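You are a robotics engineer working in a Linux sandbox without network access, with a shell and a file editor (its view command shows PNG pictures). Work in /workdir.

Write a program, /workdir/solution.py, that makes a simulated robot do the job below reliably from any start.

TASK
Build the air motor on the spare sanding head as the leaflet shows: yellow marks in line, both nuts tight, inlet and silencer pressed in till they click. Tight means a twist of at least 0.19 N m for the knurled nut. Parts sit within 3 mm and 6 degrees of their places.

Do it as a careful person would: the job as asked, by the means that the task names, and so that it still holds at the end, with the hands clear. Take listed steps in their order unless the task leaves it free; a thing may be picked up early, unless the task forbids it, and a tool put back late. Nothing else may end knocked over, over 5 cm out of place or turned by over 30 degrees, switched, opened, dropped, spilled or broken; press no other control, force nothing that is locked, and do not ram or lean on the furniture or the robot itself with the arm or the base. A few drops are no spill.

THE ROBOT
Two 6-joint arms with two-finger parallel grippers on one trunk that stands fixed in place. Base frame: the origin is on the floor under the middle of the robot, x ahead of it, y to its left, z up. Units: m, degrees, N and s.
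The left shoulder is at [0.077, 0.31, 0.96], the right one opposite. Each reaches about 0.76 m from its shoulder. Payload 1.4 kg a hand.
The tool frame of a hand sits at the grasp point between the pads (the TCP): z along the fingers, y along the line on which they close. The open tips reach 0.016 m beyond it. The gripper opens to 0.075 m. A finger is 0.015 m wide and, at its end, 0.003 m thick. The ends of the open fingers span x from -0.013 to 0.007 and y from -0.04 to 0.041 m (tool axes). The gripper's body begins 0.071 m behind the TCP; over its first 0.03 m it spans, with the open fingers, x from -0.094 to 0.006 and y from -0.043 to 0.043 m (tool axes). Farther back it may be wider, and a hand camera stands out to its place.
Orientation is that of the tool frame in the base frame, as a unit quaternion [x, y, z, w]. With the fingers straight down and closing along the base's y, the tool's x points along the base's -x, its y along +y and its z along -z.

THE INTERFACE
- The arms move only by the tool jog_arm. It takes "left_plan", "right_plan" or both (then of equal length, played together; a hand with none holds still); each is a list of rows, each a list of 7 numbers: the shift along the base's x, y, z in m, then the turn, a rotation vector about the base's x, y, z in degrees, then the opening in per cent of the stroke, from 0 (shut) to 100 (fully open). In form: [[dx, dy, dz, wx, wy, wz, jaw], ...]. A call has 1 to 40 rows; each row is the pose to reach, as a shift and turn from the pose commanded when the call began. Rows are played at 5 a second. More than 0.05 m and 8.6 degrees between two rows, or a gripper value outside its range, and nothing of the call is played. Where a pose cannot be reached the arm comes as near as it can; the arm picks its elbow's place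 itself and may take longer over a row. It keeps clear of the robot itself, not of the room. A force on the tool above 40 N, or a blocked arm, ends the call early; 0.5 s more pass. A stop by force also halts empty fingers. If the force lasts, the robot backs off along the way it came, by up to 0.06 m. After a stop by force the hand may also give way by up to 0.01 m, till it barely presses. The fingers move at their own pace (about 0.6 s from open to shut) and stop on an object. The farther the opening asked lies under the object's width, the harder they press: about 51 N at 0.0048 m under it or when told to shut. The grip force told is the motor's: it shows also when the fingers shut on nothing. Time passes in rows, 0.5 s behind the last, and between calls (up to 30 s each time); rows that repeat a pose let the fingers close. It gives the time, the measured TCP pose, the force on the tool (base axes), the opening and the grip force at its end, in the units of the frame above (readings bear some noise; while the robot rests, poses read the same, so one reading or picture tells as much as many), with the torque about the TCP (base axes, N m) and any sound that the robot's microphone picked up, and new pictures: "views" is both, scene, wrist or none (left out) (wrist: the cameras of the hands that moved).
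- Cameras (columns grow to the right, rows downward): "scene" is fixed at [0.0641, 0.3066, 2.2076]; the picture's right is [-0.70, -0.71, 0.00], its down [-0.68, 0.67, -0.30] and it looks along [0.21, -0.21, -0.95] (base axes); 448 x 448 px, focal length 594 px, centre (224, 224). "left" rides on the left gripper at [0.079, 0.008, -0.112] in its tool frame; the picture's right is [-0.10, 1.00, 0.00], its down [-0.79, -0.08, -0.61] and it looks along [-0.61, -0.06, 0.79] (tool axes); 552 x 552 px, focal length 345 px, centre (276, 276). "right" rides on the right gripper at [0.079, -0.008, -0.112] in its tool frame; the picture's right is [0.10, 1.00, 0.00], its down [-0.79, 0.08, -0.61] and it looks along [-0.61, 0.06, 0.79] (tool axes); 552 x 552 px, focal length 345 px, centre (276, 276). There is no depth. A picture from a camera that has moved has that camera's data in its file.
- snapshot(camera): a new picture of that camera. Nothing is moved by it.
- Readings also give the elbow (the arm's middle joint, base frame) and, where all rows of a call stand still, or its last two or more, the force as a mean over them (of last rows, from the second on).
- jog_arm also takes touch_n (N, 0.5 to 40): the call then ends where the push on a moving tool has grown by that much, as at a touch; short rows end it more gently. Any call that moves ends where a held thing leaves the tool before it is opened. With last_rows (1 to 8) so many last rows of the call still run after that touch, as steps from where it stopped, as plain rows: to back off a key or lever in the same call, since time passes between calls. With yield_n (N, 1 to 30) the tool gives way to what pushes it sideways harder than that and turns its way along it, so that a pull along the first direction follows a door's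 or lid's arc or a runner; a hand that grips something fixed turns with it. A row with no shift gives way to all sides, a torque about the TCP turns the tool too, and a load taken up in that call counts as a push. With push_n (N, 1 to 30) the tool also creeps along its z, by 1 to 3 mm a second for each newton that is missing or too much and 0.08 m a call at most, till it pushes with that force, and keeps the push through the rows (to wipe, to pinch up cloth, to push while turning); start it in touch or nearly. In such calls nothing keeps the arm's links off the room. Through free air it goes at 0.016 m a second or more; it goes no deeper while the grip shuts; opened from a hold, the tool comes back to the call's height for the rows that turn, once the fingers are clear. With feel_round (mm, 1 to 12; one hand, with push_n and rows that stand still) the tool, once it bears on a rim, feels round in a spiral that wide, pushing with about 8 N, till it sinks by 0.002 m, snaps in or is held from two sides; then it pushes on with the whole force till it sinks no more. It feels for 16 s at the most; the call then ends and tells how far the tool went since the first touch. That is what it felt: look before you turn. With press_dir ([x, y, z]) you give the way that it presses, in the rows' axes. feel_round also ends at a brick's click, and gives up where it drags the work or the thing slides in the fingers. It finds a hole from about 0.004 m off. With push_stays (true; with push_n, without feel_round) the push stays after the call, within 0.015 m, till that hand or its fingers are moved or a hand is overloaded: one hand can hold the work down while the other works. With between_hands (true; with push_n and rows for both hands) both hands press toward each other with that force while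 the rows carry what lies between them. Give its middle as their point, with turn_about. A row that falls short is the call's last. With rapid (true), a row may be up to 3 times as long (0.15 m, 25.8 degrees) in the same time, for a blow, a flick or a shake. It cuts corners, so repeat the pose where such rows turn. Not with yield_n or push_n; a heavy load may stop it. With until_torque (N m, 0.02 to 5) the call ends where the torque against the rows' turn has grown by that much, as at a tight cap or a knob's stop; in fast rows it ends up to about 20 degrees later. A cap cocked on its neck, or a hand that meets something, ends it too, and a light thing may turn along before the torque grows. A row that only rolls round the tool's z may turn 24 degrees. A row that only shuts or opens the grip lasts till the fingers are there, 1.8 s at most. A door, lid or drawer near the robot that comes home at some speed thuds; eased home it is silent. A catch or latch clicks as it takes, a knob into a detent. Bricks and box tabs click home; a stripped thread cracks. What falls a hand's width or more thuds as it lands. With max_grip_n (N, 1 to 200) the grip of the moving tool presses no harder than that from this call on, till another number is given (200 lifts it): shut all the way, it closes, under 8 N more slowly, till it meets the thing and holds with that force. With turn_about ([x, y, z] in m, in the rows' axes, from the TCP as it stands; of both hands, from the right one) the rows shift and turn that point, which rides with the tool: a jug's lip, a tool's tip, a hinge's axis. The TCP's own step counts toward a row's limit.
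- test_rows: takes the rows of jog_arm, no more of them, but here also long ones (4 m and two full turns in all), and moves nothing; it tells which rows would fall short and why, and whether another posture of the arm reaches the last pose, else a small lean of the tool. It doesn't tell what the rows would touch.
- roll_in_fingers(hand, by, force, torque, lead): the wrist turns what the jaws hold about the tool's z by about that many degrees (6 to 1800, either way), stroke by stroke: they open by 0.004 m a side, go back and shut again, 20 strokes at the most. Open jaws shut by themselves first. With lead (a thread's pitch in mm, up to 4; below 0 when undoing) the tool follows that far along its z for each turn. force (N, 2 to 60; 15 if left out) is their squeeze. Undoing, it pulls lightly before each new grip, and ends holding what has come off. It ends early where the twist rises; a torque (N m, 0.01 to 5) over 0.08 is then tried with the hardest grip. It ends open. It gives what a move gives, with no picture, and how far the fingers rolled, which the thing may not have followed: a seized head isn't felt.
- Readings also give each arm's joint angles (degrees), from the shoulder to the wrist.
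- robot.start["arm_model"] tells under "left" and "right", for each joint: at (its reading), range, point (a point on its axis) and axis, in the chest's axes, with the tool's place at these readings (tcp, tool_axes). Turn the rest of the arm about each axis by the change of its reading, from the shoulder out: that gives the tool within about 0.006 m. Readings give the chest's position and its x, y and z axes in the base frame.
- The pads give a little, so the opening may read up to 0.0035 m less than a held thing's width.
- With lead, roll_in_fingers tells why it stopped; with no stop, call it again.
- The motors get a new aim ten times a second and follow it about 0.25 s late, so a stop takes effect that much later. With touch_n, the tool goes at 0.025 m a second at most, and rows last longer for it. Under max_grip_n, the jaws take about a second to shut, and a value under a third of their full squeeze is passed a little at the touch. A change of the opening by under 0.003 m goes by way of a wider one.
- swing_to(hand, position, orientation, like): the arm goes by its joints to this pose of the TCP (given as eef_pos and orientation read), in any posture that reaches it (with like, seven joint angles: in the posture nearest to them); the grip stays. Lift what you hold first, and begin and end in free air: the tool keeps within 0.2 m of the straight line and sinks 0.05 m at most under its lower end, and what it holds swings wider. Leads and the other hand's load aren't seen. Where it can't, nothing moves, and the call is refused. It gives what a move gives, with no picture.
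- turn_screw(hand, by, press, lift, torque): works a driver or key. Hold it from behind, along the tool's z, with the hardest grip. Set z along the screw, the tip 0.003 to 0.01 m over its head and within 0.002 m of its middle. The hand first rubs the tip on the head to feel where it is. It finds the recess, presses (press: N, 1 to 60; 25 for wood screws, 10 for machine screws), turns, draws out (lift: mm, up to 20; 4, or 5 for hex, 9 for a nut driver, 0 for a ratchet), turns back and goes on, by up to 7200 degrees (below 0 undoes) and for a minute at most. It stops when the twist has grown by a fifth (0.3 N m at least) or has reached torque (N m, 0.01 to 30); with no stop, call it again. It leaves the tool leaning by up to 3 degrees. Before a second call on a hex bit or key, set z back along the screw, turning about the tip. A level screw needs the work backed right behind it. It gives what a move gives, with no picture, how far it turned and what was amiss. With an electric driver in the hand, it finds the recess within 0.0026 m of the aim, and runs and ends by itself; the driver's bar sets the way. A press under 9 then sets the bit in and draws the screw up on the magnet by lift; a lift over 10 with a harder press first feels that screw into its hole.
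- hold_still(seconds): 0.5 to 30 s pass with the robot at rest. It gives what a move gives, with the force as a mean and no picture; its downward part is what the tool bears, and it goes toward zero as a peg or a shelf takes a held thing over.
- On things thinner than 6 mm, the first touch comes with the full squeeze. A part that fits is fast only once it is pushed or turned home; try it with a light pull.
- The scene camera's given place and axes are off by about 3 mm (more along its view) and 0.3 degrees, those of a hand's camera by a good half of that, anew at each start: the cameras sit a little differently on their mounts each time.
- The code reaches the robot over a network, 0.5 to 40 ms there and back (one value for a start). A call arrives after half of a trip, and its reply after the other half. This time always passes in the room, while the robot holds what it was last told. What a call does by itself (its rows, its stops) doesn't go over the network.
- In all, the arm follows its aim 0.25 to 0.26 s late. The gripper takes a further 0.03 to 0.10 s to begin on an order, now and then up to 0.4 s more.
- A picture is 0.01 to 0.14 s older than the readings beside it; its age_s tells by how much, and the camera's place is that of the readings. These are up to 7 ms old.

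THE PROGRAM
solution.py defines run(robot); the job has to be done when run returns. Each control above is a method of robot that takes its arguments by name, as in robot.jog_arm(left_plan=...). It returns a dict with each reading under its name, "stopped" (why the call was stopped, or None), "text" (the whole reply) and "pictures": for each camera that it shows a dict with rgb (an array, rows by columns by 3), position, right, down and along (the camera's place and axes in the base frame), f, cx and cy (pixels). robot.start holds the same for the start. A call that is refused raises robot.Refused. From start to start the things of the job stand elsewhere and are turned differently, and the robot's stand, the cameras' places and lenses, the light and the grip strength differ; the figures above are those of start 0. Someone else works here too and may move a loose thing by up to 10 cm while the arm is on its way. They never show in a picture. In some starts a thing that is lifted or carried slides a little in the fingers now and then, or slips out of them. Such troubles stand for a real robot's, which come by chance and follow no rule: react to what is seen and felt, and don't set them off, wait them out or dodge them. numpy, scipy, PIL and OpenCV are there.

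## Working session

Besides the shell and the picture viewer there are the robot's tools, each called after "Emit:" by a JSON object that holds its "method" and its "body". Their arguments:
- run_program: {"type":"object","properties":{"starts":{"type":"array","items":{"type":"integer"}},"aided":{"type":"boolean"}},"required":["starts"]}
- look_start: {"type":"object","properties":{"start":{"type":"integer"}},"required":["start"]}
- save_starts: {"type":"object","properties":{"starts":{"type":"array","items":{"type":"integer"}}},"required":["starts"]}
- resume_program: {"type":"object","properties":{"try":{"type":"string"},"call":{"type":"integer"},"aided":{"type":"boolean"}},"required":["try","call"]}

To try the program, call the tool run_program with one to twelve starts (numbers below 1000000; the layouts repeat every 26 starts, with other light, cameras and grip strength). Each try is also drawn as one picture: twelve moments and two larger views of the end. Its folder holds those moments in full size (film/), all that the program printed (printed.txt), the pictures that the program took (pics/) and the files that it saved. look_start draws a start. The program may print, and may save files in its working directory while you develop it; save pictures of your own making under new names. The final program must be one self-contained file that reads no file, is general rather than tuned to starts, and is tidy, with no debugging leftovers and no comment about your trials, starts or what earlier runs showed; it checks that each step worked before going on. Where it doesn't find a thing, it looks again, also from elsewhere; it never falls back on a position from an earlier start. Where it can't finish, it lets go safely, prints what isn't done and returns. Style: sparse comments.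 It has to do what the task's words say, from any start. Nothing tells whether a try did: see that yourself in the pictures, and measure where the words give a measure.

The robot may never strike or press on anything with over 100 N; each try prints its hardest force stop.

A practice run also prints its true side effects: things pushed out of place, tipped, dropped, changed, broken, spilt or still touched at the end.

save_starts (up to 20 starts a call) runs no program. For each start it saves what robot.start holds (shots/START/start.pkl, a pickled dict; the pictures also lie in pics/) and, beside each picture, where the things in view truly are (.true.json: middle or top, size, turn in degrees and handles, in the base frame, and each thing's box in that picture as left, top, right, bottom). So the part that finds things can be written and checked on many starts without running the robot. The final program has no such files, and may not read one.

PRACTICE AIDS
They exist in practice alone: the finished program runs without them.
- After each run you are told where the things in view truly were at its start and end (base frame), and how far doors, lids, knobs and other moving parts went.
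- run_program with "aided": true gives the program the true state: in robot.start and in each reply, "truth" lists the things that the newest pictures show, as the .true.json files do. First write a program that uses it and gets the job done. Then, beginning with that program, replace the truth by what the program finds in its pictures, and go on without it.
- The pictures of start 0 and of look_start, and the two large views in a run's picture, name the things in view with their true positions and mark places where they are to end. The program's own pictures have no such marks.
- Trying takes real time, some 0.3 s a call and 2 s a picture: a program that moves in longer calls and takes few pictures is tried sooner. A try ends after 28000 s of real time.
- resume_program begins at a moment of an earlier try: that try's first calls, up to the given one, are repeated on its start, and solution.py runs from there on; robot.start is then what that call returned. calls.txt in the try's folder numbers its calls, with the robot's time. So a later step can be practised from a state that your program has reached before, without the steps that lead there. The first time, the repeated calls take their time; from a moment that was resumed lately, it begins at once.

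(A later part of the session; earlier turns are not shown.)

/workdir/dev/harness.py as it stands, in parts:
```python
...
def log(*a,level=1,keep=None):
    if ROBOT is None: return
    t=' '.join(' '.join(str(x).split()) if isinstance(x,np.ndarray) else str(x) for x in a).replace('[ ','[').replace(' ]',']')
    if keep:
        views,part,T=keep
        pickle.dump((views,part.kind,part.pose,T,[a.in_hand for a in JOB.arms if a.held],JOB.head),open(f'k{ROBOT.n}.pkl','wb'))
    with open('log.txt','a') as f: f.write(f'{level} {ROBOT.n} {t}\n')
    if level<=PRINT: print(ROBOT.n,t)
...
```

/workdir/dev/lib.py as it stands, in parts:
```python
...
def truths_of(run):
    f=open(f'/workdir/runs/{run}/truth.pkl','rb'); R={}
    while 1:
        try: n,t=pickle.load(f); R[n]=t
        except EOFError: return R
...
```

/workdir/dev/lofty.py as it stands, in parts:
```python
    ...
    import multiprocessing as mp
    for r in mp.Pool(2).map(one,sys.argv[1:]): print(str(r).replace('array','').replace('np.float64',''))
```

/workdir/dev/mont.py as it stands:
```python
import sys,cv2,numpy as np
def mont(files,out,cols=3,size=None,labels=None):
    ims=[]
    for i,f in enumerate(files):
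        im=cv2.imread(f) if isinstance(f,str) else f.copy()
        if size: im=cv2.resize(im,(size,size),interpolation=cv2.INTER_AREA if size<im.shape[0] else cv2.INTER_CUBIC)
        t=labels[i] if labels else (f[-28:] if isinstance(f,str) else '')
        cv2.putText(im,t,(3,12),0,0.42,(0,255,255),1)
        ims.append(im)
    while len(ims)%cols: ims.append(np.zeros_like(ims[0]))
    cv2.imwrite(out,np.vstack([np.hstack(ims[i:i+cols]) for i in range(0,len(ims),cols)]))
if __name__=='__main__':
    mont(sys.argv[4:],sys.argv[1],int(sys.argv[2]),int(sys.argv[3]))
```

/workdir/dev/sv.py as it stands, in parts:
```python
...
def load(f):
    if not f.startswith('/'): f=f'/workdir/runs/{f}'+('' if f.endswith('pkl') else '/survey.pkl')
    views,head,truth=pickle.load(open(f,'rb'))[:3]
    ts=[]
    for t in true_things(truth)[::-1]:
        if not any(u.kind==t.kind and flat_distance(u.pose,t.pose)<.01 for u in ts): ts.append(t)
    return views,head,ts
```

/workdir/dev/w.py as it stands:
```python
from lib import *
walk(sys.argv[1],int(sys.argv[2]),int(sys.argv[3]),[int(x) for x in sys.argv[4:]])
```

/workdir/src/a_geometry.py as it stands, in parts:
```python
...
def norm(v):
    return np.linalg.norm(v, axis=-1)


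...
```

Emit:
{"method": "run_program", "body": {"starts": [133,135,136,137,138,139,140,141,148,151,153,155], "aided": true}}

```text
start 133: the program ran to its end; ended at 1664 s after 905 calls; force stops 0; side effects: none; picture: runs/044_start133/film.png
truly, at the start (base frame, m): ball bearing middle [0.498, 0.162, 0.744], turned 65.0 degrees; ball bearing middle [0.557, -0.206, 0.744], turned -94.0 degrees; motor shaft middle [0.663, 0.241, 0.781], turned -82.0 degrees; end plate middle [0.405, 0.126, 0.745], turned -114.0 degrees; end plate middle [0.473, -0.215, 0.745], turned -91.0 degrees; rotor middle [0.573, 0.378, 0.755], turned -25.0 degrees; motor cylinder middle [0.593, 0.135, 0.755], turned 180.0 degrees; vane middle [0.553, 0.275, 0.761], turned -82.0 degrees; vane middle [0.585, 0.279, 0.761], turned -82.0 degrees; motor cover middle [0.348, -0.067, 0.754], turned -82.0 degrees; washer middle [0.507, -0.315, 0.757], turned -109.0 degrees; washer middle [0.492, -0.357, 0.757], turned -109.0 degrees; knurled nut middle [0.406, -0.387, 0.749], turned 95.0 degrees; knurled nut middle [0.381, -0.177, 0.749], turned -142.0 degrees; air inlet middle [0.356, -0.356, 0.762], turned -98.0 degrees; silencer middle [0.571, -0.485, 0.764], turned -113.0 degrees
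truly, at the end (base frame, m): end plate middle [0.54, -0.052, 0.855], turned -90.0 degrees; end plate middle [0.54, -0.052, 0.815], turned -90.0 degrees; motor cylinder middle [0.54, -0.052, 0.835], turned -90.0 degrees; motor cover middle [0.54, -0.052, 0.873], turned -90.0 degrees; washer middle [0.54, -0.016, 0.877], turned -62.0 degrees; knurled nut middle [0.54, -0.088, 0.886], turned 49.0 degrees; knurled nut middle [0.54, -0.016, 0.886], turned -97.0 degrees; air inlet middle [0.524, -0.052, 0.899], turned -135.0 degrees; silencer middle [0.557, -0.052, 0.901], turned -51.0 degrees; parts board middle [0.564, -0.358, 0.75], turned -109.0 degrees; vane block middle [0.617, 0.262, 0.754], turned -81.0 degrees
the arms came too close to each other; trying again
real 1899 cpu 141 calls 905

start 135: the program ran to its end; ended at 1453 s after 736 calls; force stops 0; side effects: none; picture: runs/044_start135/film.png
truly, at the start (base frame, m): ball bearing middle [0.27, 0.006, 0.744], turned 43.0 degrees; ball bearing middle [0.277, -0.121, 0.744], turned 64.0 degrees; motor shaft middle [0.594, 0.179, 0.781], turned -93.0 degrees; end plate middle [0.35, 0.219, 0.745], turned -133.0 degrees; end plate middle [0.353, -0.304, 0.745], turned -120.0 degrees; rotor middle [0.416, 0.372, 0.755], turned -67.0 degrees; motor cylinder middle [0.41, 0.071, 0.755], turned 111.0 degrees; vane middle [0.492, 0.234, 0.761], turned -93.0 degrees; vane middle [0.524, 0.232, 0.761], turned -93.0 degrees; vane middle [0.556, 0.23, 0.761], turned -93.0 degrees; vane middle [0.588, 0.228, 0.761], turned -93.0 degrees; vane middle [0.62, 0.227, 0.761], turned -93.0 degrees; motor cover middle [0.461, -0.295, 0.754], turned -88.0 degrees; washer middle [0.327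, -0.489, 0.757], turned -66.0 degrees; washer middle [0.345, -0.53, 0.757], turned -66.0 degrees; knurled nut middle [0.555, -0.264, 0.749], turned -111.0 degrees
truly, at the end (base frame, m): end plate middle [0.44, -0.102, 0.855], turned -90.0 degrees; end plate middle [0.44, -0.101, 0.815], turned -90.0 degrees; motor cylinder middle [0.44, -0.101, 0.835], turned -90.0 degrees; motor cover middle [0.44, -0.102, 0.873], turned -91.0 degrees; washer middle [0.44, -0.138, 0.877], turned 32.0 degrees; washer middle [0.44, -0.066, 0.877], turned -64.0 degrees; knurled nut middle [0.44, -0.066, 0.886], turned -104.0 degrees; knurled nut middle [0.44, -0.138, 0.886], turned -99.0 degrees; air inlet middle [0.424, -0.102, 0.899], turned 180.0 degrees; silencer middle [0.457, -0.102, 0.901], turned -128.0 degrees; parts board middle [0.398, -0.482, 0.75], turned -66.0 degrees; vane block middle [0.554, 0.208, 0.754], turned -93.0 degrees
real 1655 cpu 130 calls 736

start 136: the program ran to its end; ended at 1641 s after 853 calls; force stops 0; side effects: none; picture: runs/044_start136/film.png
truly, at the start (base frame, m): ball bearing middle [0.245, -0.081, 0.744], turned -16.0 degrees; ball bearing middle [0.47, -0.496, 0.744], turned -75.0 degrees; motor shaft middle [0.558, 0.256, 0.781], turned -92.0 degrees; end plate middle [0.363, 0.116, 0.745], turned 69.0 degrees; end plate middle [0.414, -0.248, 0.745], turned -103.0 degrees; rotor middle [0.366, 0.264, 0.755], turned -164.0 degrees; motor cylinder middle [0.502, 0.163, 0.755], turned -140.0 degrees; vane middle [0.455, 0.309, 0.761], turned -92.0 degrees; vane middle [0.487, 0.308, 0.761], turned -92.0 degrees; vane middle [0.519, 0.307, 0.761], turned -92.0 degrees; vane middle [0.551, 0.306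, 0.761], turned -92.0 degrees; vane middle [0.583, 0.305, 0.761], turned -92.0 degrees; motor cover middle [0.539, -0.217, 0.754], turned 110.0 degrees; washer middle [0.303, -0.393, 0.757], turned -81.0 degrees; washer middle [0.309, -0.437, 0.757], turned -81.0 degrees; knurled nut middle [0.242, -0.184, 0.749], turned 7.0 degrees
truly, at the end (base frame, m): end plate middle [0.44, -0.052, 0.855], turned 90.0 degrees; end plate middle [0.44, -0.051, 0.815], turned -90.0 degrees; motor cylinder middle [0.44, -0.051, 0.835], turned -90.0 degrees; motor cover middle [0.44, -0.051, 0.873], turned -90.0 degrees; washer middle [0.44, -0.016, 0.877], turned 55.0 degrees; washer middle [0.44, -0.088, 0.877], turned -152.0 degrees; knurled nut middle [0.44, -0.088, 0.886], turned 140.0 degrees; knurled nut middle [0.44, -0.016, 0.886], turned 20.0 degrees; air inlet middle [0.423, -0.052, 0.899], turned -119.0 degrees; silencer middle [0.456, -0.051, 0.901], turned 130.0 degrees; parts board middle [0.373, -0.404, 0.75], turned -81.0 degrees; vane block middle [0.517, 0.285, 0.754], turned -91.0 degrees
the bearing is not where it was; trying again
the nut is not where it was; trying again
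the arms came too close to each other; trying again
real 1839 cpu 195 calls 853

start 137: the program ran to its end; ended at 1535 s after 821 calls; force stops 0; side effects: none; picture: runs/044_start137/film.png
truly, at the start (base frame, m): ball bearing middle [0.334, 0.119, 0.744], turned -31.0 degrees; ball bearing middle [0.317, 0.04, 0.744], turned 115.0 degrees; motor shaft middle [0.579, 0.318, 0.781], turned -85.0 degrees; end plate middle [0.559, 0.23, 0.745], turned -176.0 degrees; end plate middle [0.371, -0.186, 0.745], turned -158.0 degrees; rotor middle [0.364, 0.372, 0.755], turned -138.0 degrees; motor cylinder middle [0.461, 0.457, 0.755], turned 18.0 degrees; vane middle [0.471, 0.358, 0.761], turned -85.0 degrees; vane middle [0.503, 0.36, 0.761], turned -85.0 degrees; vane middle [0.535, 0.363, 0.761], turned -85.0 degrees; vane middle [0.567, 0.366, 0.761], turned -85.0 degrees; vane middle [0.599, 0.369, 0.761], turned -85.0 degrees; motor cover middle [0.641, -0.206, 0.754], turned 42.0 degrees; washer middle [0.405, -0.369, 0.757], turned -82.0 degrees; washer middle [0.411, -0.413, 0.757], turned -82.0 degrees; knurled nut middle [0.314, -0.099, 0.749], turned 63.0 degrees
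truly, at the end (base frame, m): end plate middle [0.49, -0.001, 0.815], turned 90.0 degrees; end plate middle [0.49, -0.002, 0.855], turned -90.0 degrees; motor cylinder middle [0.49, -0.002, 0.835], turned -90.0 degrees; motor cover middle [0.49, -0.002, 0.873], turned -89.0 degrees; washer middle [0.49, -0.038, 0.877], turned -54.0 degrees; washer middle [0.49, 0.034, 0.877], turned -59.0 degrees; knurled nut middle [0.49, 0.034, 0.886], turned 115.0 degrees; knurled nut middle [0.49, -0.038, 0.886], turned 93.0 degrees; air inlet middle [0.473, -0.002, 0.899], turned -11.0 degrees; silencer middle [0.506, -0.002, 0.901], turned -87.0 degrees; parts board middle [0.476, -0.382, 0.75], turned -82.0 degrees; vane block middle [0.536, 0.341, 0.754], turned -84.0 degrees
the cylinder slipped out of the fingers; trying again
real 1703 cpu 136 calls 821

start 138: the program ran to its end; ended at 1671 s after 832 calls; force stops 0; side effects: none; picture: runs/044_start138/film.png
truly, at the start (base frame, m): ball bearing middle [0.27, -0.452, 0.744], turned 34.0 degrees; motor shaft middle [0.45, 0.328, 0.781], turned -89.0 degrees; end plate middle [0.214, 0.019, 0.745], turned -174.0 degrees; end plate middle [0.288, -0.172, 0.745], turned -98.0 degrees; rotor middle [0.519, 0.47, 0.755], turned -76.0 degrees; motor cylinder middle [0.412, 0.177, 0.755], turned -163.0 degrees; vane middle [0.345, 0.375, 0.761], turned -89.0 degrees; vane middle [0.377, 0.376, 0.761], turned -89.0 degrees; vane middle [0.409, 0.376, 0.761], turned -89.0 degrees; vane middle [0.441, 0.377, 0.761], turned -89.0 degrees; vane middle [0.473, 0.377, 0.761], turned -89.0 degrees; motor cover middle [0.467, -0.21, 0.754], turned 28.0 degrees; washer middle [0.351, -0.31,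 0.757], turned -87.0 degrees; washer middle [0.354, -0.354, 0.757], turned -87.0 degrees; knurled nut middle [0.241, -0.087, 0.749], turned 87.0 degrees; knurled nut middle [0.593, -0.291, 0.749], turned 88.0 degrees
truly, at the end (base frame, m): end plate middle [0.39, -0.002, 0.855], turned 90.0 degrees; end plate middle [0.39, -0.002, 0.815], turned -90.0 degrees; motor cylinder middle [0.39, -0.002, 0.835], turned -90.0 degrees; motor cover middle [0.39, -0.002, 0.873], turned -90.0 degrees; washer middle [0.39, 0.034, 0.877], turned -46.0 degrees; knurled nut middle [0.39, 0.034, 0.886], turned 110.0 degrees; knurled nut middle [0.39, -0.038, 0.886], turned 78.0 degrees; air inlet middle [0.373, -0.002, 0.899], turned 137.0 degrees; silencer middle [0.406, -0.002, 0.901], turned 18.0 degrees; vane block middle [0.409, 0.354, 0.754], turned -89.0 degrees; parts board middle [0.42, -0.328, 0.75], turned -87.0 degrees
the vane did not go in; trying again
real 2027 cpu 152 calls 832

start 139: the program ran to its end; ended at 1572 s after 848 calls; force stops 0; side effects: none; picture: runs/044_start139/film.png
truly, at the start (base frame, m): ball bearing middle [0.342, 0.112, 0.744], turned 59.0 degrees; ball bearing middle [0.355, -0.185, 0.744], turned -125.0 degrees; motor shaft middle [0.696, 0.252, 0.781], turned -91.0 degrees; end plate middle [0.379, 0.292, 0.745], turned 63.0 degrees; end plate middle [0.312, 0.01, 0.745], turned -103.0 degrees; rotor middle [0.586, 0.182, 0.755], turned 23.0 degrees; motor cylinder middle [0.483, 0.193, 0.755], turned -84.0 degrees; vane middle [0.593, 0.303, 0.761], turned -91.0 degrees; vane middle [0.625, 0.302, 0.761], turned -91.0 degrees; vane middle [0.657, 0.301, 0.761], turned -91.0 degrees; vane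 middle [0.689, 0.301, 0.761], turned -91.0 degrees; vane middle [0.721, 0.3, 0.761], turned -91.0 degrees; motor cover middle [0.541, -0.463, 0.754], turned -20.0 degrees; washer middle [0.48, -0.335, 0.757], turned -86.0 degrees; knurled nut middle [0.306, -0.349, 0.749], turned -19.0 degrees; knurled nut middle [0.375, -0.12, 0.749], turned 93.0 degrees
truly, at the end (base frame, m): end plate middle [0.49, -0.002, 0.855], turned -90.0 degrees; end plate middle [0.49, -0.002, 0.815], turned -90.0 degrees; motor cylinder middle [0.49, -0.002, 0.835], turned -90.0 degrees; motor cover middle [0.49, -0.002, 0.873], turned -91.0 degrees; washer middle [0.49, 0.034, 0.877], turned -48.0 degrees; washer middle [0.49, -0.038, 0.877], turned -66.0 degrees; knurled nut middle [0.49, -0.038, 0.886], turned 86.0 degrees; knurled nut middle [0.49, 0.034, 0.886], turned 123.0 degrees; air inlet middle [0.474, -0.002, 0.899], turned 90.0 degrees; silencer middle [0.507, -0.002, 0.901], turned -174.0 degrees; parts board middle [0.546, -0.308, 0.75], turned -86.0 degrees; vane block middle [0.653, 0.279, 0.754], turned -90.0 degrees
the cylinder is not where it was; trying again
real 1753 cpu 143 calls 848

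start 140: the program ran to its end; ended at 1780 s after 944 calls; force stops 0; side effects: none; picture: runs/044_start140/film.png
truly, at the start (base frame, m): ball bearing middle [0.567, 0.043, 0.744], turned -44.0 degrees; ball bearing middle [0.351, 0.23, 0.744], turned -4.0 degrees; motor shaft middle [0.501, 0.348, 0.781], turned -78.0 degrees; end plate middle [0.264, 0.094, 0.745], turned 91.0 degrees; end plate middle [0.544, -0.127, 0.745], turned -67.0 degrees; rotor middle [0.308, 0.385, 0.755], turned 91.0 degrees; motor cylinder middle [0.479, 0.217, 0.755], turned -21.0 degrees; vane middle [0.389, 0.374, 0.761], turned -78.0 degrees; vane middle [0.42, 0.381, 0.761], turned -78.0 degrees; vane middle [0.451, 0.388, 0.761], turned -78.0 degrees; vane middle [0.483, 0.394, 0.761], turned -78.0 degrees; vane middle [0.514, 0.401, 0.761], turned -78.0 degrees; motor cover middle [0.296, -0.276, 0.754], turned 14.0 degrees; washer middle [0.492, -0.306, 0.757], turned -69.0 degrees; washer middle [0.508, -0.347, 0.757], turned -69.0 degrees; knurled nut middle [0.284, 0.01, 0.749], turned -103.0 degrees
truly, at the end (base frame, m): end plate middle [0.44, 0.049, 0.815], turned 90.0 degrees; end plate middle [0.44, 0.048, 0.855], turned -90.0 degrees; motor cylinder middle [0.44, 0.048, 0.835], turned -90.0 degrees; motor cover middle [0.44, 0.049, 0.873], turned -91.0 degrees; washer middle [0.44, 0.084, 0.877], turned -56.0 degrees; washer middle [0.44, 0.012, 0.877], turned -55.0 degrees; knurled nut middle [0.44, 0.084, 0.886], turned -39.0 degrees; knurled nut middle [0.44, 0.012, 0.886], turned -115.0 degrees; air inlet middle [0.423, 0.049, 0.899], turned -81.0 degrees; silencer middle [0.456, 0.048, 0.901], turned 79.0 degrees;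 vane block middle [0.455, 0.366, 0.754], turned -78.0 degrees; parts board middle [0.563, -0.302, 0.75], turned -69.0 degrees
the fingers missed the vane; trying again
the fingers missed the plate; trying again
the plate is not where it was; trying again
real 1994 cpu 204 calls 944

start 141: the program ran to its end; ended at 1814 s after 900 calls; force stops 0; side effects: none; picture: runs/044_start141/film.png
truly, at the start (base frame, m): ball bearing middle [0.429, 0.056, 0.744], turned -130.0 degrees; ball bearing middle [0.251, -0.243, 0.744], turned 41.0 degrees; motor shaft middle [0.473, 0.178, 0.781], turned -92.0 degrees; end plate middle [0.23, 0.011, 0.745], turned -68.0 degrees; end plate middle [0.245, -0.431, 0.745], turned -50.0 degrees; rotor middle [0.564, 0.322, 0.755], turned 162.0 degrees; motor cylinder middle [0.268, 0.284, 0.755], turned 174.0 degrees; vane middle [0.371, 0.23, 0.761], turned -92.0 degrees; vane middle [0.403, 0.229, 0.761], turned -92.0 degrees; vane middle [0.435, 0.228, 0.761], turned -92.0 degrees; vane middle [0.467, 0.227, 0.761], turned -92.0 degrees; vane middle [0.499, 0.226, 0.761], turned -92.0 degrees; motor cover middle [0.368, -0.303, 0.754], turned 150.0 degrees; washer middle [0.371, -0.435, 0.757], turned -92.0 degrees; washer middle [0.37, -0.479, 0.757], turned -92.0 degrees; knurled nut middle [0.47, -0.269, 0.749], turned -115.0 degrees
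truly, at the end (base frame, m): end plate middle [0.39, -0.102, 0.855], turned -90.0 degrees; end plate middle [0.39, -0.102, 0.815], turned 90.0 degrees; motor cylinder middle [0.39, -0.102, 0.835], turned -90.0 degrees; motor cover middle [0.39, -0.102, 0.873], turned -90.0 degrees; washer middle [0.39, -0.066, 0.877], turned -145.0 degrees; washer middle [0.389, -0.138, 0.877], turned 28.0 degrees; knurled nut middle [0.39, -0.066, 0.886], turned 168.0 degrees; knurled nut middle [0.39, -0.138, 0.886], turned 41.0 degrees; air inlet middle [0.373, -0.102, 0.899], turned 168.0 degrees; silencer middle [0.406, -0.102, 0.901], turned 73.0 degrees; vane block middle [0.433, 0.207, 0.754], turned -91.0 degrees; parts board middle [0.439, -0.459, 0.75], turned -92.0 degrees; leaflet middle [0.679, -0.17, 0.873], turned -102.0 degrees
the washer did not go in; trying again
the arms came too close to each other; trying again
real 2028 cpu 159 calls 900

start 148: the program ran to its end; ended at 1659 s after 836 calls; force stops 0; side effects: none; picture: runs/044_start148/film.png
truly, at the start (base frame, m): ball bearing middle [0.261, 0.226, 0.744], turned -163.0 degrees; ball bearing middle [0.197, -0.364, 0.744], turned 179.0 degrees; motor shaft middle [0.514, 0.286, 0.781], turned -114.0 degrees; end plate middle [0.232, -0.009, 0.745], turned 58.0 degrees; end plate middle [0.248, -0.198, 0.745], turned -83.0 degrees; rotor middle [0.312, 0.097, 0.755], turned -175.0 degrees; motor cylinder middle [0.418, 0.139, 0.755], turned -79.0 degrees; vane middle [0.438, 0.373, 0.761], turned -114.0 degrees; vane middle [0.467, 0.36, 0.761], turned -114.0 degrees; vane middle [0.497, 0.347, 0.761], turned -114.0 degrees; vane middle [0.526, 0.334, 0.761],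 turned -114.0 degrees; vane middle [0.555, 0.321, 0.761], turned -114.0 degrees; motor cover middle [0.485, -0.246, 0.754], turned 95.0 degrees; washer middle [0.269, -0.377, 0.757], turned -77.0 degrees; washer middle [0.278, -0.42, 0.757], turned -77.0 degrees; knurled nut middle [0.485, -0.38, 0.749], turned 160.0 degrees
truly, at the end (base frame, m): end plate middle [0.39, -0.052, 0.855], turned 90.0 degrees; end plate middle [0.39, -0.052, 0.815], turned 90.0 degrees; motor cylinder middle [0.39, -0.052, 0.835], turned -90.0 degrees; motor cover middle [0.39, -0.052, 0.873], turned -90.0 degrees; washer middle [0.39, -0.088, 0.877], turned 111.0 degrees; washer middle [0.39, -0.016, 0.877], turned -44.0 degrees; knurled nut middle [0.39, -0.088, 0.886], turned 11.0 degrees; knurled nut middle [0.39, -0.016, 0.886], turned 146.0 degrees; air inlet middle [0.374, -0.052, 0.899], turned -114.0 degrees; silencer middle [0.407, -0.053, 0.901], turned 74.0 degrees; parts board middle [0.34, -0.384, 0.75], turned -77.0 degrees; vane block middle [0.487, 0.326, 0.754], turned -114.0 degrees
the cylinder is not where it was; trying again
the arms came too close to each other; trying again
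real 1843 cpu 176 calls 836

start 151: the program ran to its end; ended at 2314 s after 1212 calls; force stops 0; side effects: none; picture: runs/044_start151/film.png
truly, at the start (base frame, m): ball bearing middle [0.306, -0.127, 0.744], turned -98.0 degrees; ball bearing middle [0.514, -0.233, 0.744], turned 149.0 degrees; motor shaft middle [0.605, 0.229, 0.781], turned -82.0 degrees; end plate middle [0.742, 0.222, 0.745], turned -78.0 degrees; end plate middle [0.36, -0.294, 0.745], turned -129.0 degrees; rotor middle [0.369, 0.247, 0.755], turned 56.0 degrees; motor cylinder middle [0.426, 0.104, 0.755], turned -92.0 degrees; vane middle [0.495, 0.263, 0.761], turned -82.0 degrees; vane middle [0.527, 0.267, 0.761], turned -82.0 degrees; vane middle [0.558, 0.272, 0.761], turned -82.0 degrees; vane middle [0.59, 0.276, 0.761], turned -82.0 degrees; vane middle [0.622, 0.281, 0.761], turned -82.0 degrees; motor cover middle [0.607, -0.254, 0.754], turned 133.0 degrees; washer middle [0.537, -0.36, 0.757], turned -101.0 degrees; washer middle [0.529, -0.403, 0.757], turned -101.0 degrees; knurled nut middle [0.412, -0.436, 0.749], turned -102.0 degrees
truly, at the end (base frame, m): end plate middle [0.49, -0.102, 0.855], turned 90.0 degrees; end plate middle [0.49, -0.102, 0.815], turned 90.0 degrees; motor cylinder middle [0.49, -0.102, 0.835], turned -90.0 degrees; motor cover middle [0.49, -0.102, 0.873], turned -90.0 degrees; washer middle [0.49, -0.066, 0.877], turned -61.0 degrees; knurled nut middle [0.49, -0.138, 0.886], turned -141.0 degrees; knurled nut middle [0.49, -0.066, 0.886], turned -165.0 degrees; air inlet middle [0.474, -0.102, 0.899], turned -109.0 degrees; silencer middle [0.507, -0.102, 0.901], turned -124.0 degrees; vane block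 middle [0.55, 0.256, 0.754], turned -78.0 degrees; parts board middle [0.6, -0.395, 0.75], turned -101.0 degrees
real 2426 cpu 325 calls 1212

start 153: the program ran to its end; ended at 1474 s after 757 calls; force stops 0; side effects: none; picture: runs/044_start153/film.png
truly, at the start (base frame, m): ball bearing middle [0.509, 0.127, 0.744], turned 64.0 degrees; ball bearing middle [0.411, -0.219, 0.744], turned -56.0 degrees; motor shaft middle [0.521, 0.264, 0.781], turned -85.0 degrees; end plate middle [0.312, 0.345, 0.745], turned -23.0 degrees; end plate middle [0.287, -0.103, 0.745], turned -58.0 degrees; motor cylinder middle [0.373, 0.132, 0.755], turned -36.0 degrees; vane middle [0.413, 0.304, 0.761], turned -85.0 degrees; vane middle [0.445, 0.307, 0.761], turned -85.0 degrees; motor cover middle [0.259, -0.278, 0.754], turned 2.0 degrees; washer middle [0.46, -0.403, 0.757], turned -92.0 degrees; washer middle [0.459, -0.447, 0.757], turned -92.0 degrees; knurled nut middle [0.383, -0.302, 0.749], turned -73.0 degrees; knurled nut middle [0.495, -0.275, 0.749], turned 123.0 degrees; air inlet middle [0.384, -0.468, 0.762], turned 107.0 degrees; silencer middle [0.545, -0.254, 0.764], turned -130.0 degrees; vane block middle [0.478, 0.288, 0.754], turned -85.0 degrees
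truly, at the end (base frame, m): end plate middle [0.44, -0.051, 0.855], turned -90.0 degrees; end plate middle [0.44, -0.051, 0.815], turned -90.0 degrees; motor cylinder middle [0.44, -0.051, 0.835], turned -90.0 degrees; motor cover middle [0.44, -0.051, 0.873], turned -90.0 degrees; washer middle [0.44, -0.088, 0.877], turned -72.0 degrees; washer middle [0.44, -0.016, 0.877], turned -48.0 degrees; knurled nut middle [0.44, -0.016, 0.886], turned -130.0 degrees; knurled nut middle [0.44, -0.088, 0.886], turned 101.0 degrees; air inlet middle [0.424, -0.051, 0.899], turned -127.0 degrees; silencer middle [0.457, -0.051, 0.901], turned -102.0 degrees; vane block middle [0.477, 0.287, 0.754], turned -85.0 degrees; parts board middle [0.528, -0.427, 0.75], turned -92.0 degrees
real 1611 cpu 146 calls 757

start 155: the program ran to its end; ended at 1717 s after 891 calls; force stops 0; side effects: none; picture: runs/044_start155/film.png
truly, at the start (base frame, m): ball bearing middle [0.321, 0.202, 0.744], turned -24.0 degrees; ball bearing middle [0.315, -0.091, 0.744], turned -175.0 degrees; motor shaft middle [0.599, 0.278, 0.781], turned -85.0 degrees; end plate middle [0.541, 0.116, 0.745], turned -132.0 degrees; end plate middle [0.325, -0.373, 0.745], turned 170.0 degrees; rotor middle [0.696, 0.312, 0.755], turned -179.0 degrees; motor cylinder middle [0.404, 0.262, 0.755], turned -63.0 degrees; vane middle [0.491, 0.317, 0.761], turned -85.0 degrees; vane middle [0.523, 0.32, 0.761], turned -85.0 degrees; vane middle [0.555, 0.323, 0.761], turned -85.0 degrees; vane middle [0.587, 0.326, 0.761], turned -85.0 degrees; vane middle [0.619, 0.329, 0.761], turned -85.0 degrees; motor cover middle [0.515, -0.254, 0.754], turned -50.0 degrees; washer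 middle [0.446, -0.375, 0.757], turned -94.0 degrees; washer middle [0.443, -0.419, 0.757], turned -94.0 degrees; knurled nut middle [0.79, -0.403, 0.749], turned -8.0 degrees
truly, at the end (base frame, m): end plate middle [0.49, -0.051, 0.855], turned -90.0 degrees; end plate middle [0.49, -0.051, 0.815], turned 90.0 degrees; motor cylinder middle [0.49, -0.051, 0.835], turned -90.0 degrees; motor cover middle [0.49, -0.051, 0.873], turned -90.0 degrees; washer middle [0.49, -0.016, 0.877], turned -63.0 degrees; knurled nut middle [0.49, -0.088, 0.886], turned 71.0 degrees; knurled nut middle [0.49, -0.016, 0.886], turned 49.0 degrees; air inlet middle [0.473, -0.051, 0.899], turned 10.0 degrees; silencer middle [0.506, -0.051, 0.901], turned 23.0 degrees; vane block middle [0.556, 0.301, 0.754], turned -85.0 degrees; parts board middle [0.512, -0.401, 0.75], turned -94.0 degrees
real 1931 cpu 155 calls 891
```

```bash
cd /workdir/dev; cat > ok.py <<'E'
"ok.py RUN: what the truth last showed on the motor"
from lib import *
for d in sorted(glob.glob(f'/workdir/runs/{sys.argv[1]}_*')):
    run=d.split('/')[-1]; R=truths_of(run); L=open(d+'/log.txt').read().splitlines()
    st={int(l.split()[3]):int(l.split()[1]) for l in L if ' STEP ' in l}
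    H=pickle.load(open(glob.glob(d+'/ck1_*')[0],'rb'))[0].head[:3,3]
    def near(kind,a,b): return [[np.array(t[1])-H*[1,1,0] for t in R[n] if t[0]==kind and norm((np.array(t[1])-H)[:2])<.045 and t[1][2]<.88] for n in R if st.get(a,1e9)-3<=n<st.get(b,1e9)+3]
    print(run,'vanes',max([sum(abs(v[2]-.835)<.0015 for v in x) for x in near('vane',10,11)]+[0]),'bearing',[sorted({v[2] for x in near('bearing',a,a+1) for v in x})[:1] for a in (1,12)],
          'washers',sorted({(round(v[1],2),v[2]) for x in near('washer',15,22) for v in x}),'twist',[[l for l in L if ' stroke ' in l and st.get(k,1e9)<int(l.split()[1])<=st.get(k+1,1e9)][-1:][0].split('[')[1].split(']')[0].split()[-1] for k in (16,18) if k+1 in st])
E
python3 ok.py 044 | sed 's/np.float64//g'; for s in 133 136 141 148; do n=$(grep "TROUBLE the arms" ../runs/044_start$s/log.txt | head -1 | cut -d' ' -f2); ./lg 044_start$s $((n-40)) $n 1 | grep "STEP\|STOP\|FETCH" | tail -2 | cut -c1-330; ./lg 044_start$s $n $n 4 | grep -o "in [a-z_]* |" | tr -d '\n'; echo; python3 w.py 044_start$s $((n-6)) $n | tail -3 | cut -c1-110; done
```

```text
044_start133 vanes 5 bearing [[(0.806)], [(0.806)]] washers [((-0.04), (0.877)), ((0.03), (0.877))] twist ['0.31', '0.41']
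044_start135 vanes 5 bearing [[(0.806)], [(0.806)]] washers [((-0.04), (0.877)), ((0.03), (0.877))] twist ['0.35', '0.42']
044_start136 vanes 5 bearing [[(0.806)], [(0.806)]] washers [((-0.04), (0.877)), ((0.03), (0.877))] twist ['0.27', '0.33']
044_start137 vanes 5 bearing [[(0.806)], [(0.806)]] washers [((-0.04), (0.877)), ((0.03), (0.877))] twist ['0.36', '0.41']
044_start138 vanes 5 bearing [[(0.806)], [(0.806)]] washers [((-0.04), (0.877)), ((0.04), (0.877))] twist ['0.31', '0.36']
044_start139 vanes 5 bearing [[(0.806)], [(0.806)]] washers [((-0.04), (0.877)), ((0.04), (0.877))] twist ['0.38', '0.28']
044_start140 vanes 5 bearing [[(0.806)], [(0.806)]] washers [((-0.04), (0.877)), ((0.03), (0.877))] twist ['0.34', '0.39']
044_start141 vanes 5 bearing [[(0.806)], [(0.864)]] washers [((-0.04), (0.877)), ((0.04), (0.877))] twist ['0.36', '0.36']
044_start148 vanes 5 bearing [[(0.806)], [(0.864)]] washers [((-0.04), (0.877)), ((0.04), (0.877))] twist ['0.27', '0.29']
044_start151 vanes 5 bearing [[(0.806)], [(0.806)]] washers [((-0.04), (0.877)), ((0.04), (0.877))] twist ['0.4', '0.34']
044_start153 vanes 5 bearing [[(0.806)], [(0.806)]] washers [((-0.04), (0.877)), ((0.04), (0.877))] twist ['0.35', '0.31']
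044_start155 vanes 5 bearing [[(0.806)], [(0.864)]] washers [((-0.04), (0.877)), ((0.04), (0.877))] twist ['0.4', '0.38']
519 STEP 16 1093 None
524 STOP None ['right hand out of reach, approached as far as the arm can: row 15 (row 15: the arm would meet the other arm; short by .002 m and 7.0 degrees)']
in attempt |in tighten |in follow |in play |
522 r follow 12 [  3.7  38.5 158.3] [22 54 48 57 42 60] [-1.  -0.2 -0.9] 34.6 
523 r grip 2 [  1.1  38.4 158.1] [22 54 48 58 42 60] [2.3 1.  0.4] 23.9 
524 r follow 18 [  3.   36.7 156.6] [ 38  40  76  28 -27 -31] [-3.5 -4.   1.4] 23.9 
669 STEP 18 1412 None
674 STOP None ['right hand out of reach, approached as far as the arm can: row 2 (row 2: the arm would meet the other arm; short by .001 m and 3.0 degrees)']
in attempt |in tighten |in follow |in play |
672 r follow 14 [ -1.  -37.4 151.6] [37 37 71 72  1 72] [ 1.   0.2 -0.4] 34.0 
673 r grip 2 [  0.9 -36.5 151.5] [37 37 72 72  1 72] [ 1.8  1.1 -0.8] 23.9 
674 r follow 24 [ -0.7 -36.2 149.5] [37 38 71 72  1 69] [-3.6 -4.4  0.9] 23.9 
603 STEP 16 1340 None
608 STOP None ['right hand out of reach, approached as far as the arm can: row 7 (row 7: the arm would meet the other arm; short by .001 m and 7.0 degrees)']
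in attempt |in tighten |in follow |in play |
606 r follow 14 [ -0.   34.3 151.6] [42 32 80 69  0 72] [ 0.2 -0.5  0.2] 34.6 
607 r grip 2 [  1.   34.6 151.7] [42 32 80 68  0 72] [ 2.  -1.1  1.2] 23.9 
608 r follow 24 [ -0.7  34.4 150.3] [40 38 71 72  0 39] [-3.2 -3.1  0.2] 23.9 
646 STEP 18 1377 None
651 STOP None ['right hand out of reach, approached as far as the arm can: row 9 (row 9: the arm would meet the other arm; short by .0 m and 4.0 degrees)']
in attempt |in tighten |in follow |in play |
649 r follow 14 [  0.3 -37.4 152.1] [39 30 84 67  1 73] [-0.3 -0.7 -1.3] 34.6 
650 r grip 2 [  0.8 -37.1 152.2] [39 30 84 67  1 73] [ 0.1 -0.3  0. ] 24.1 
651 r follow 24 [ -1.4 -36.9 150.8] [36 38 72 72  1 24] [-3.5 -1.7  1.8] 24.1 
```

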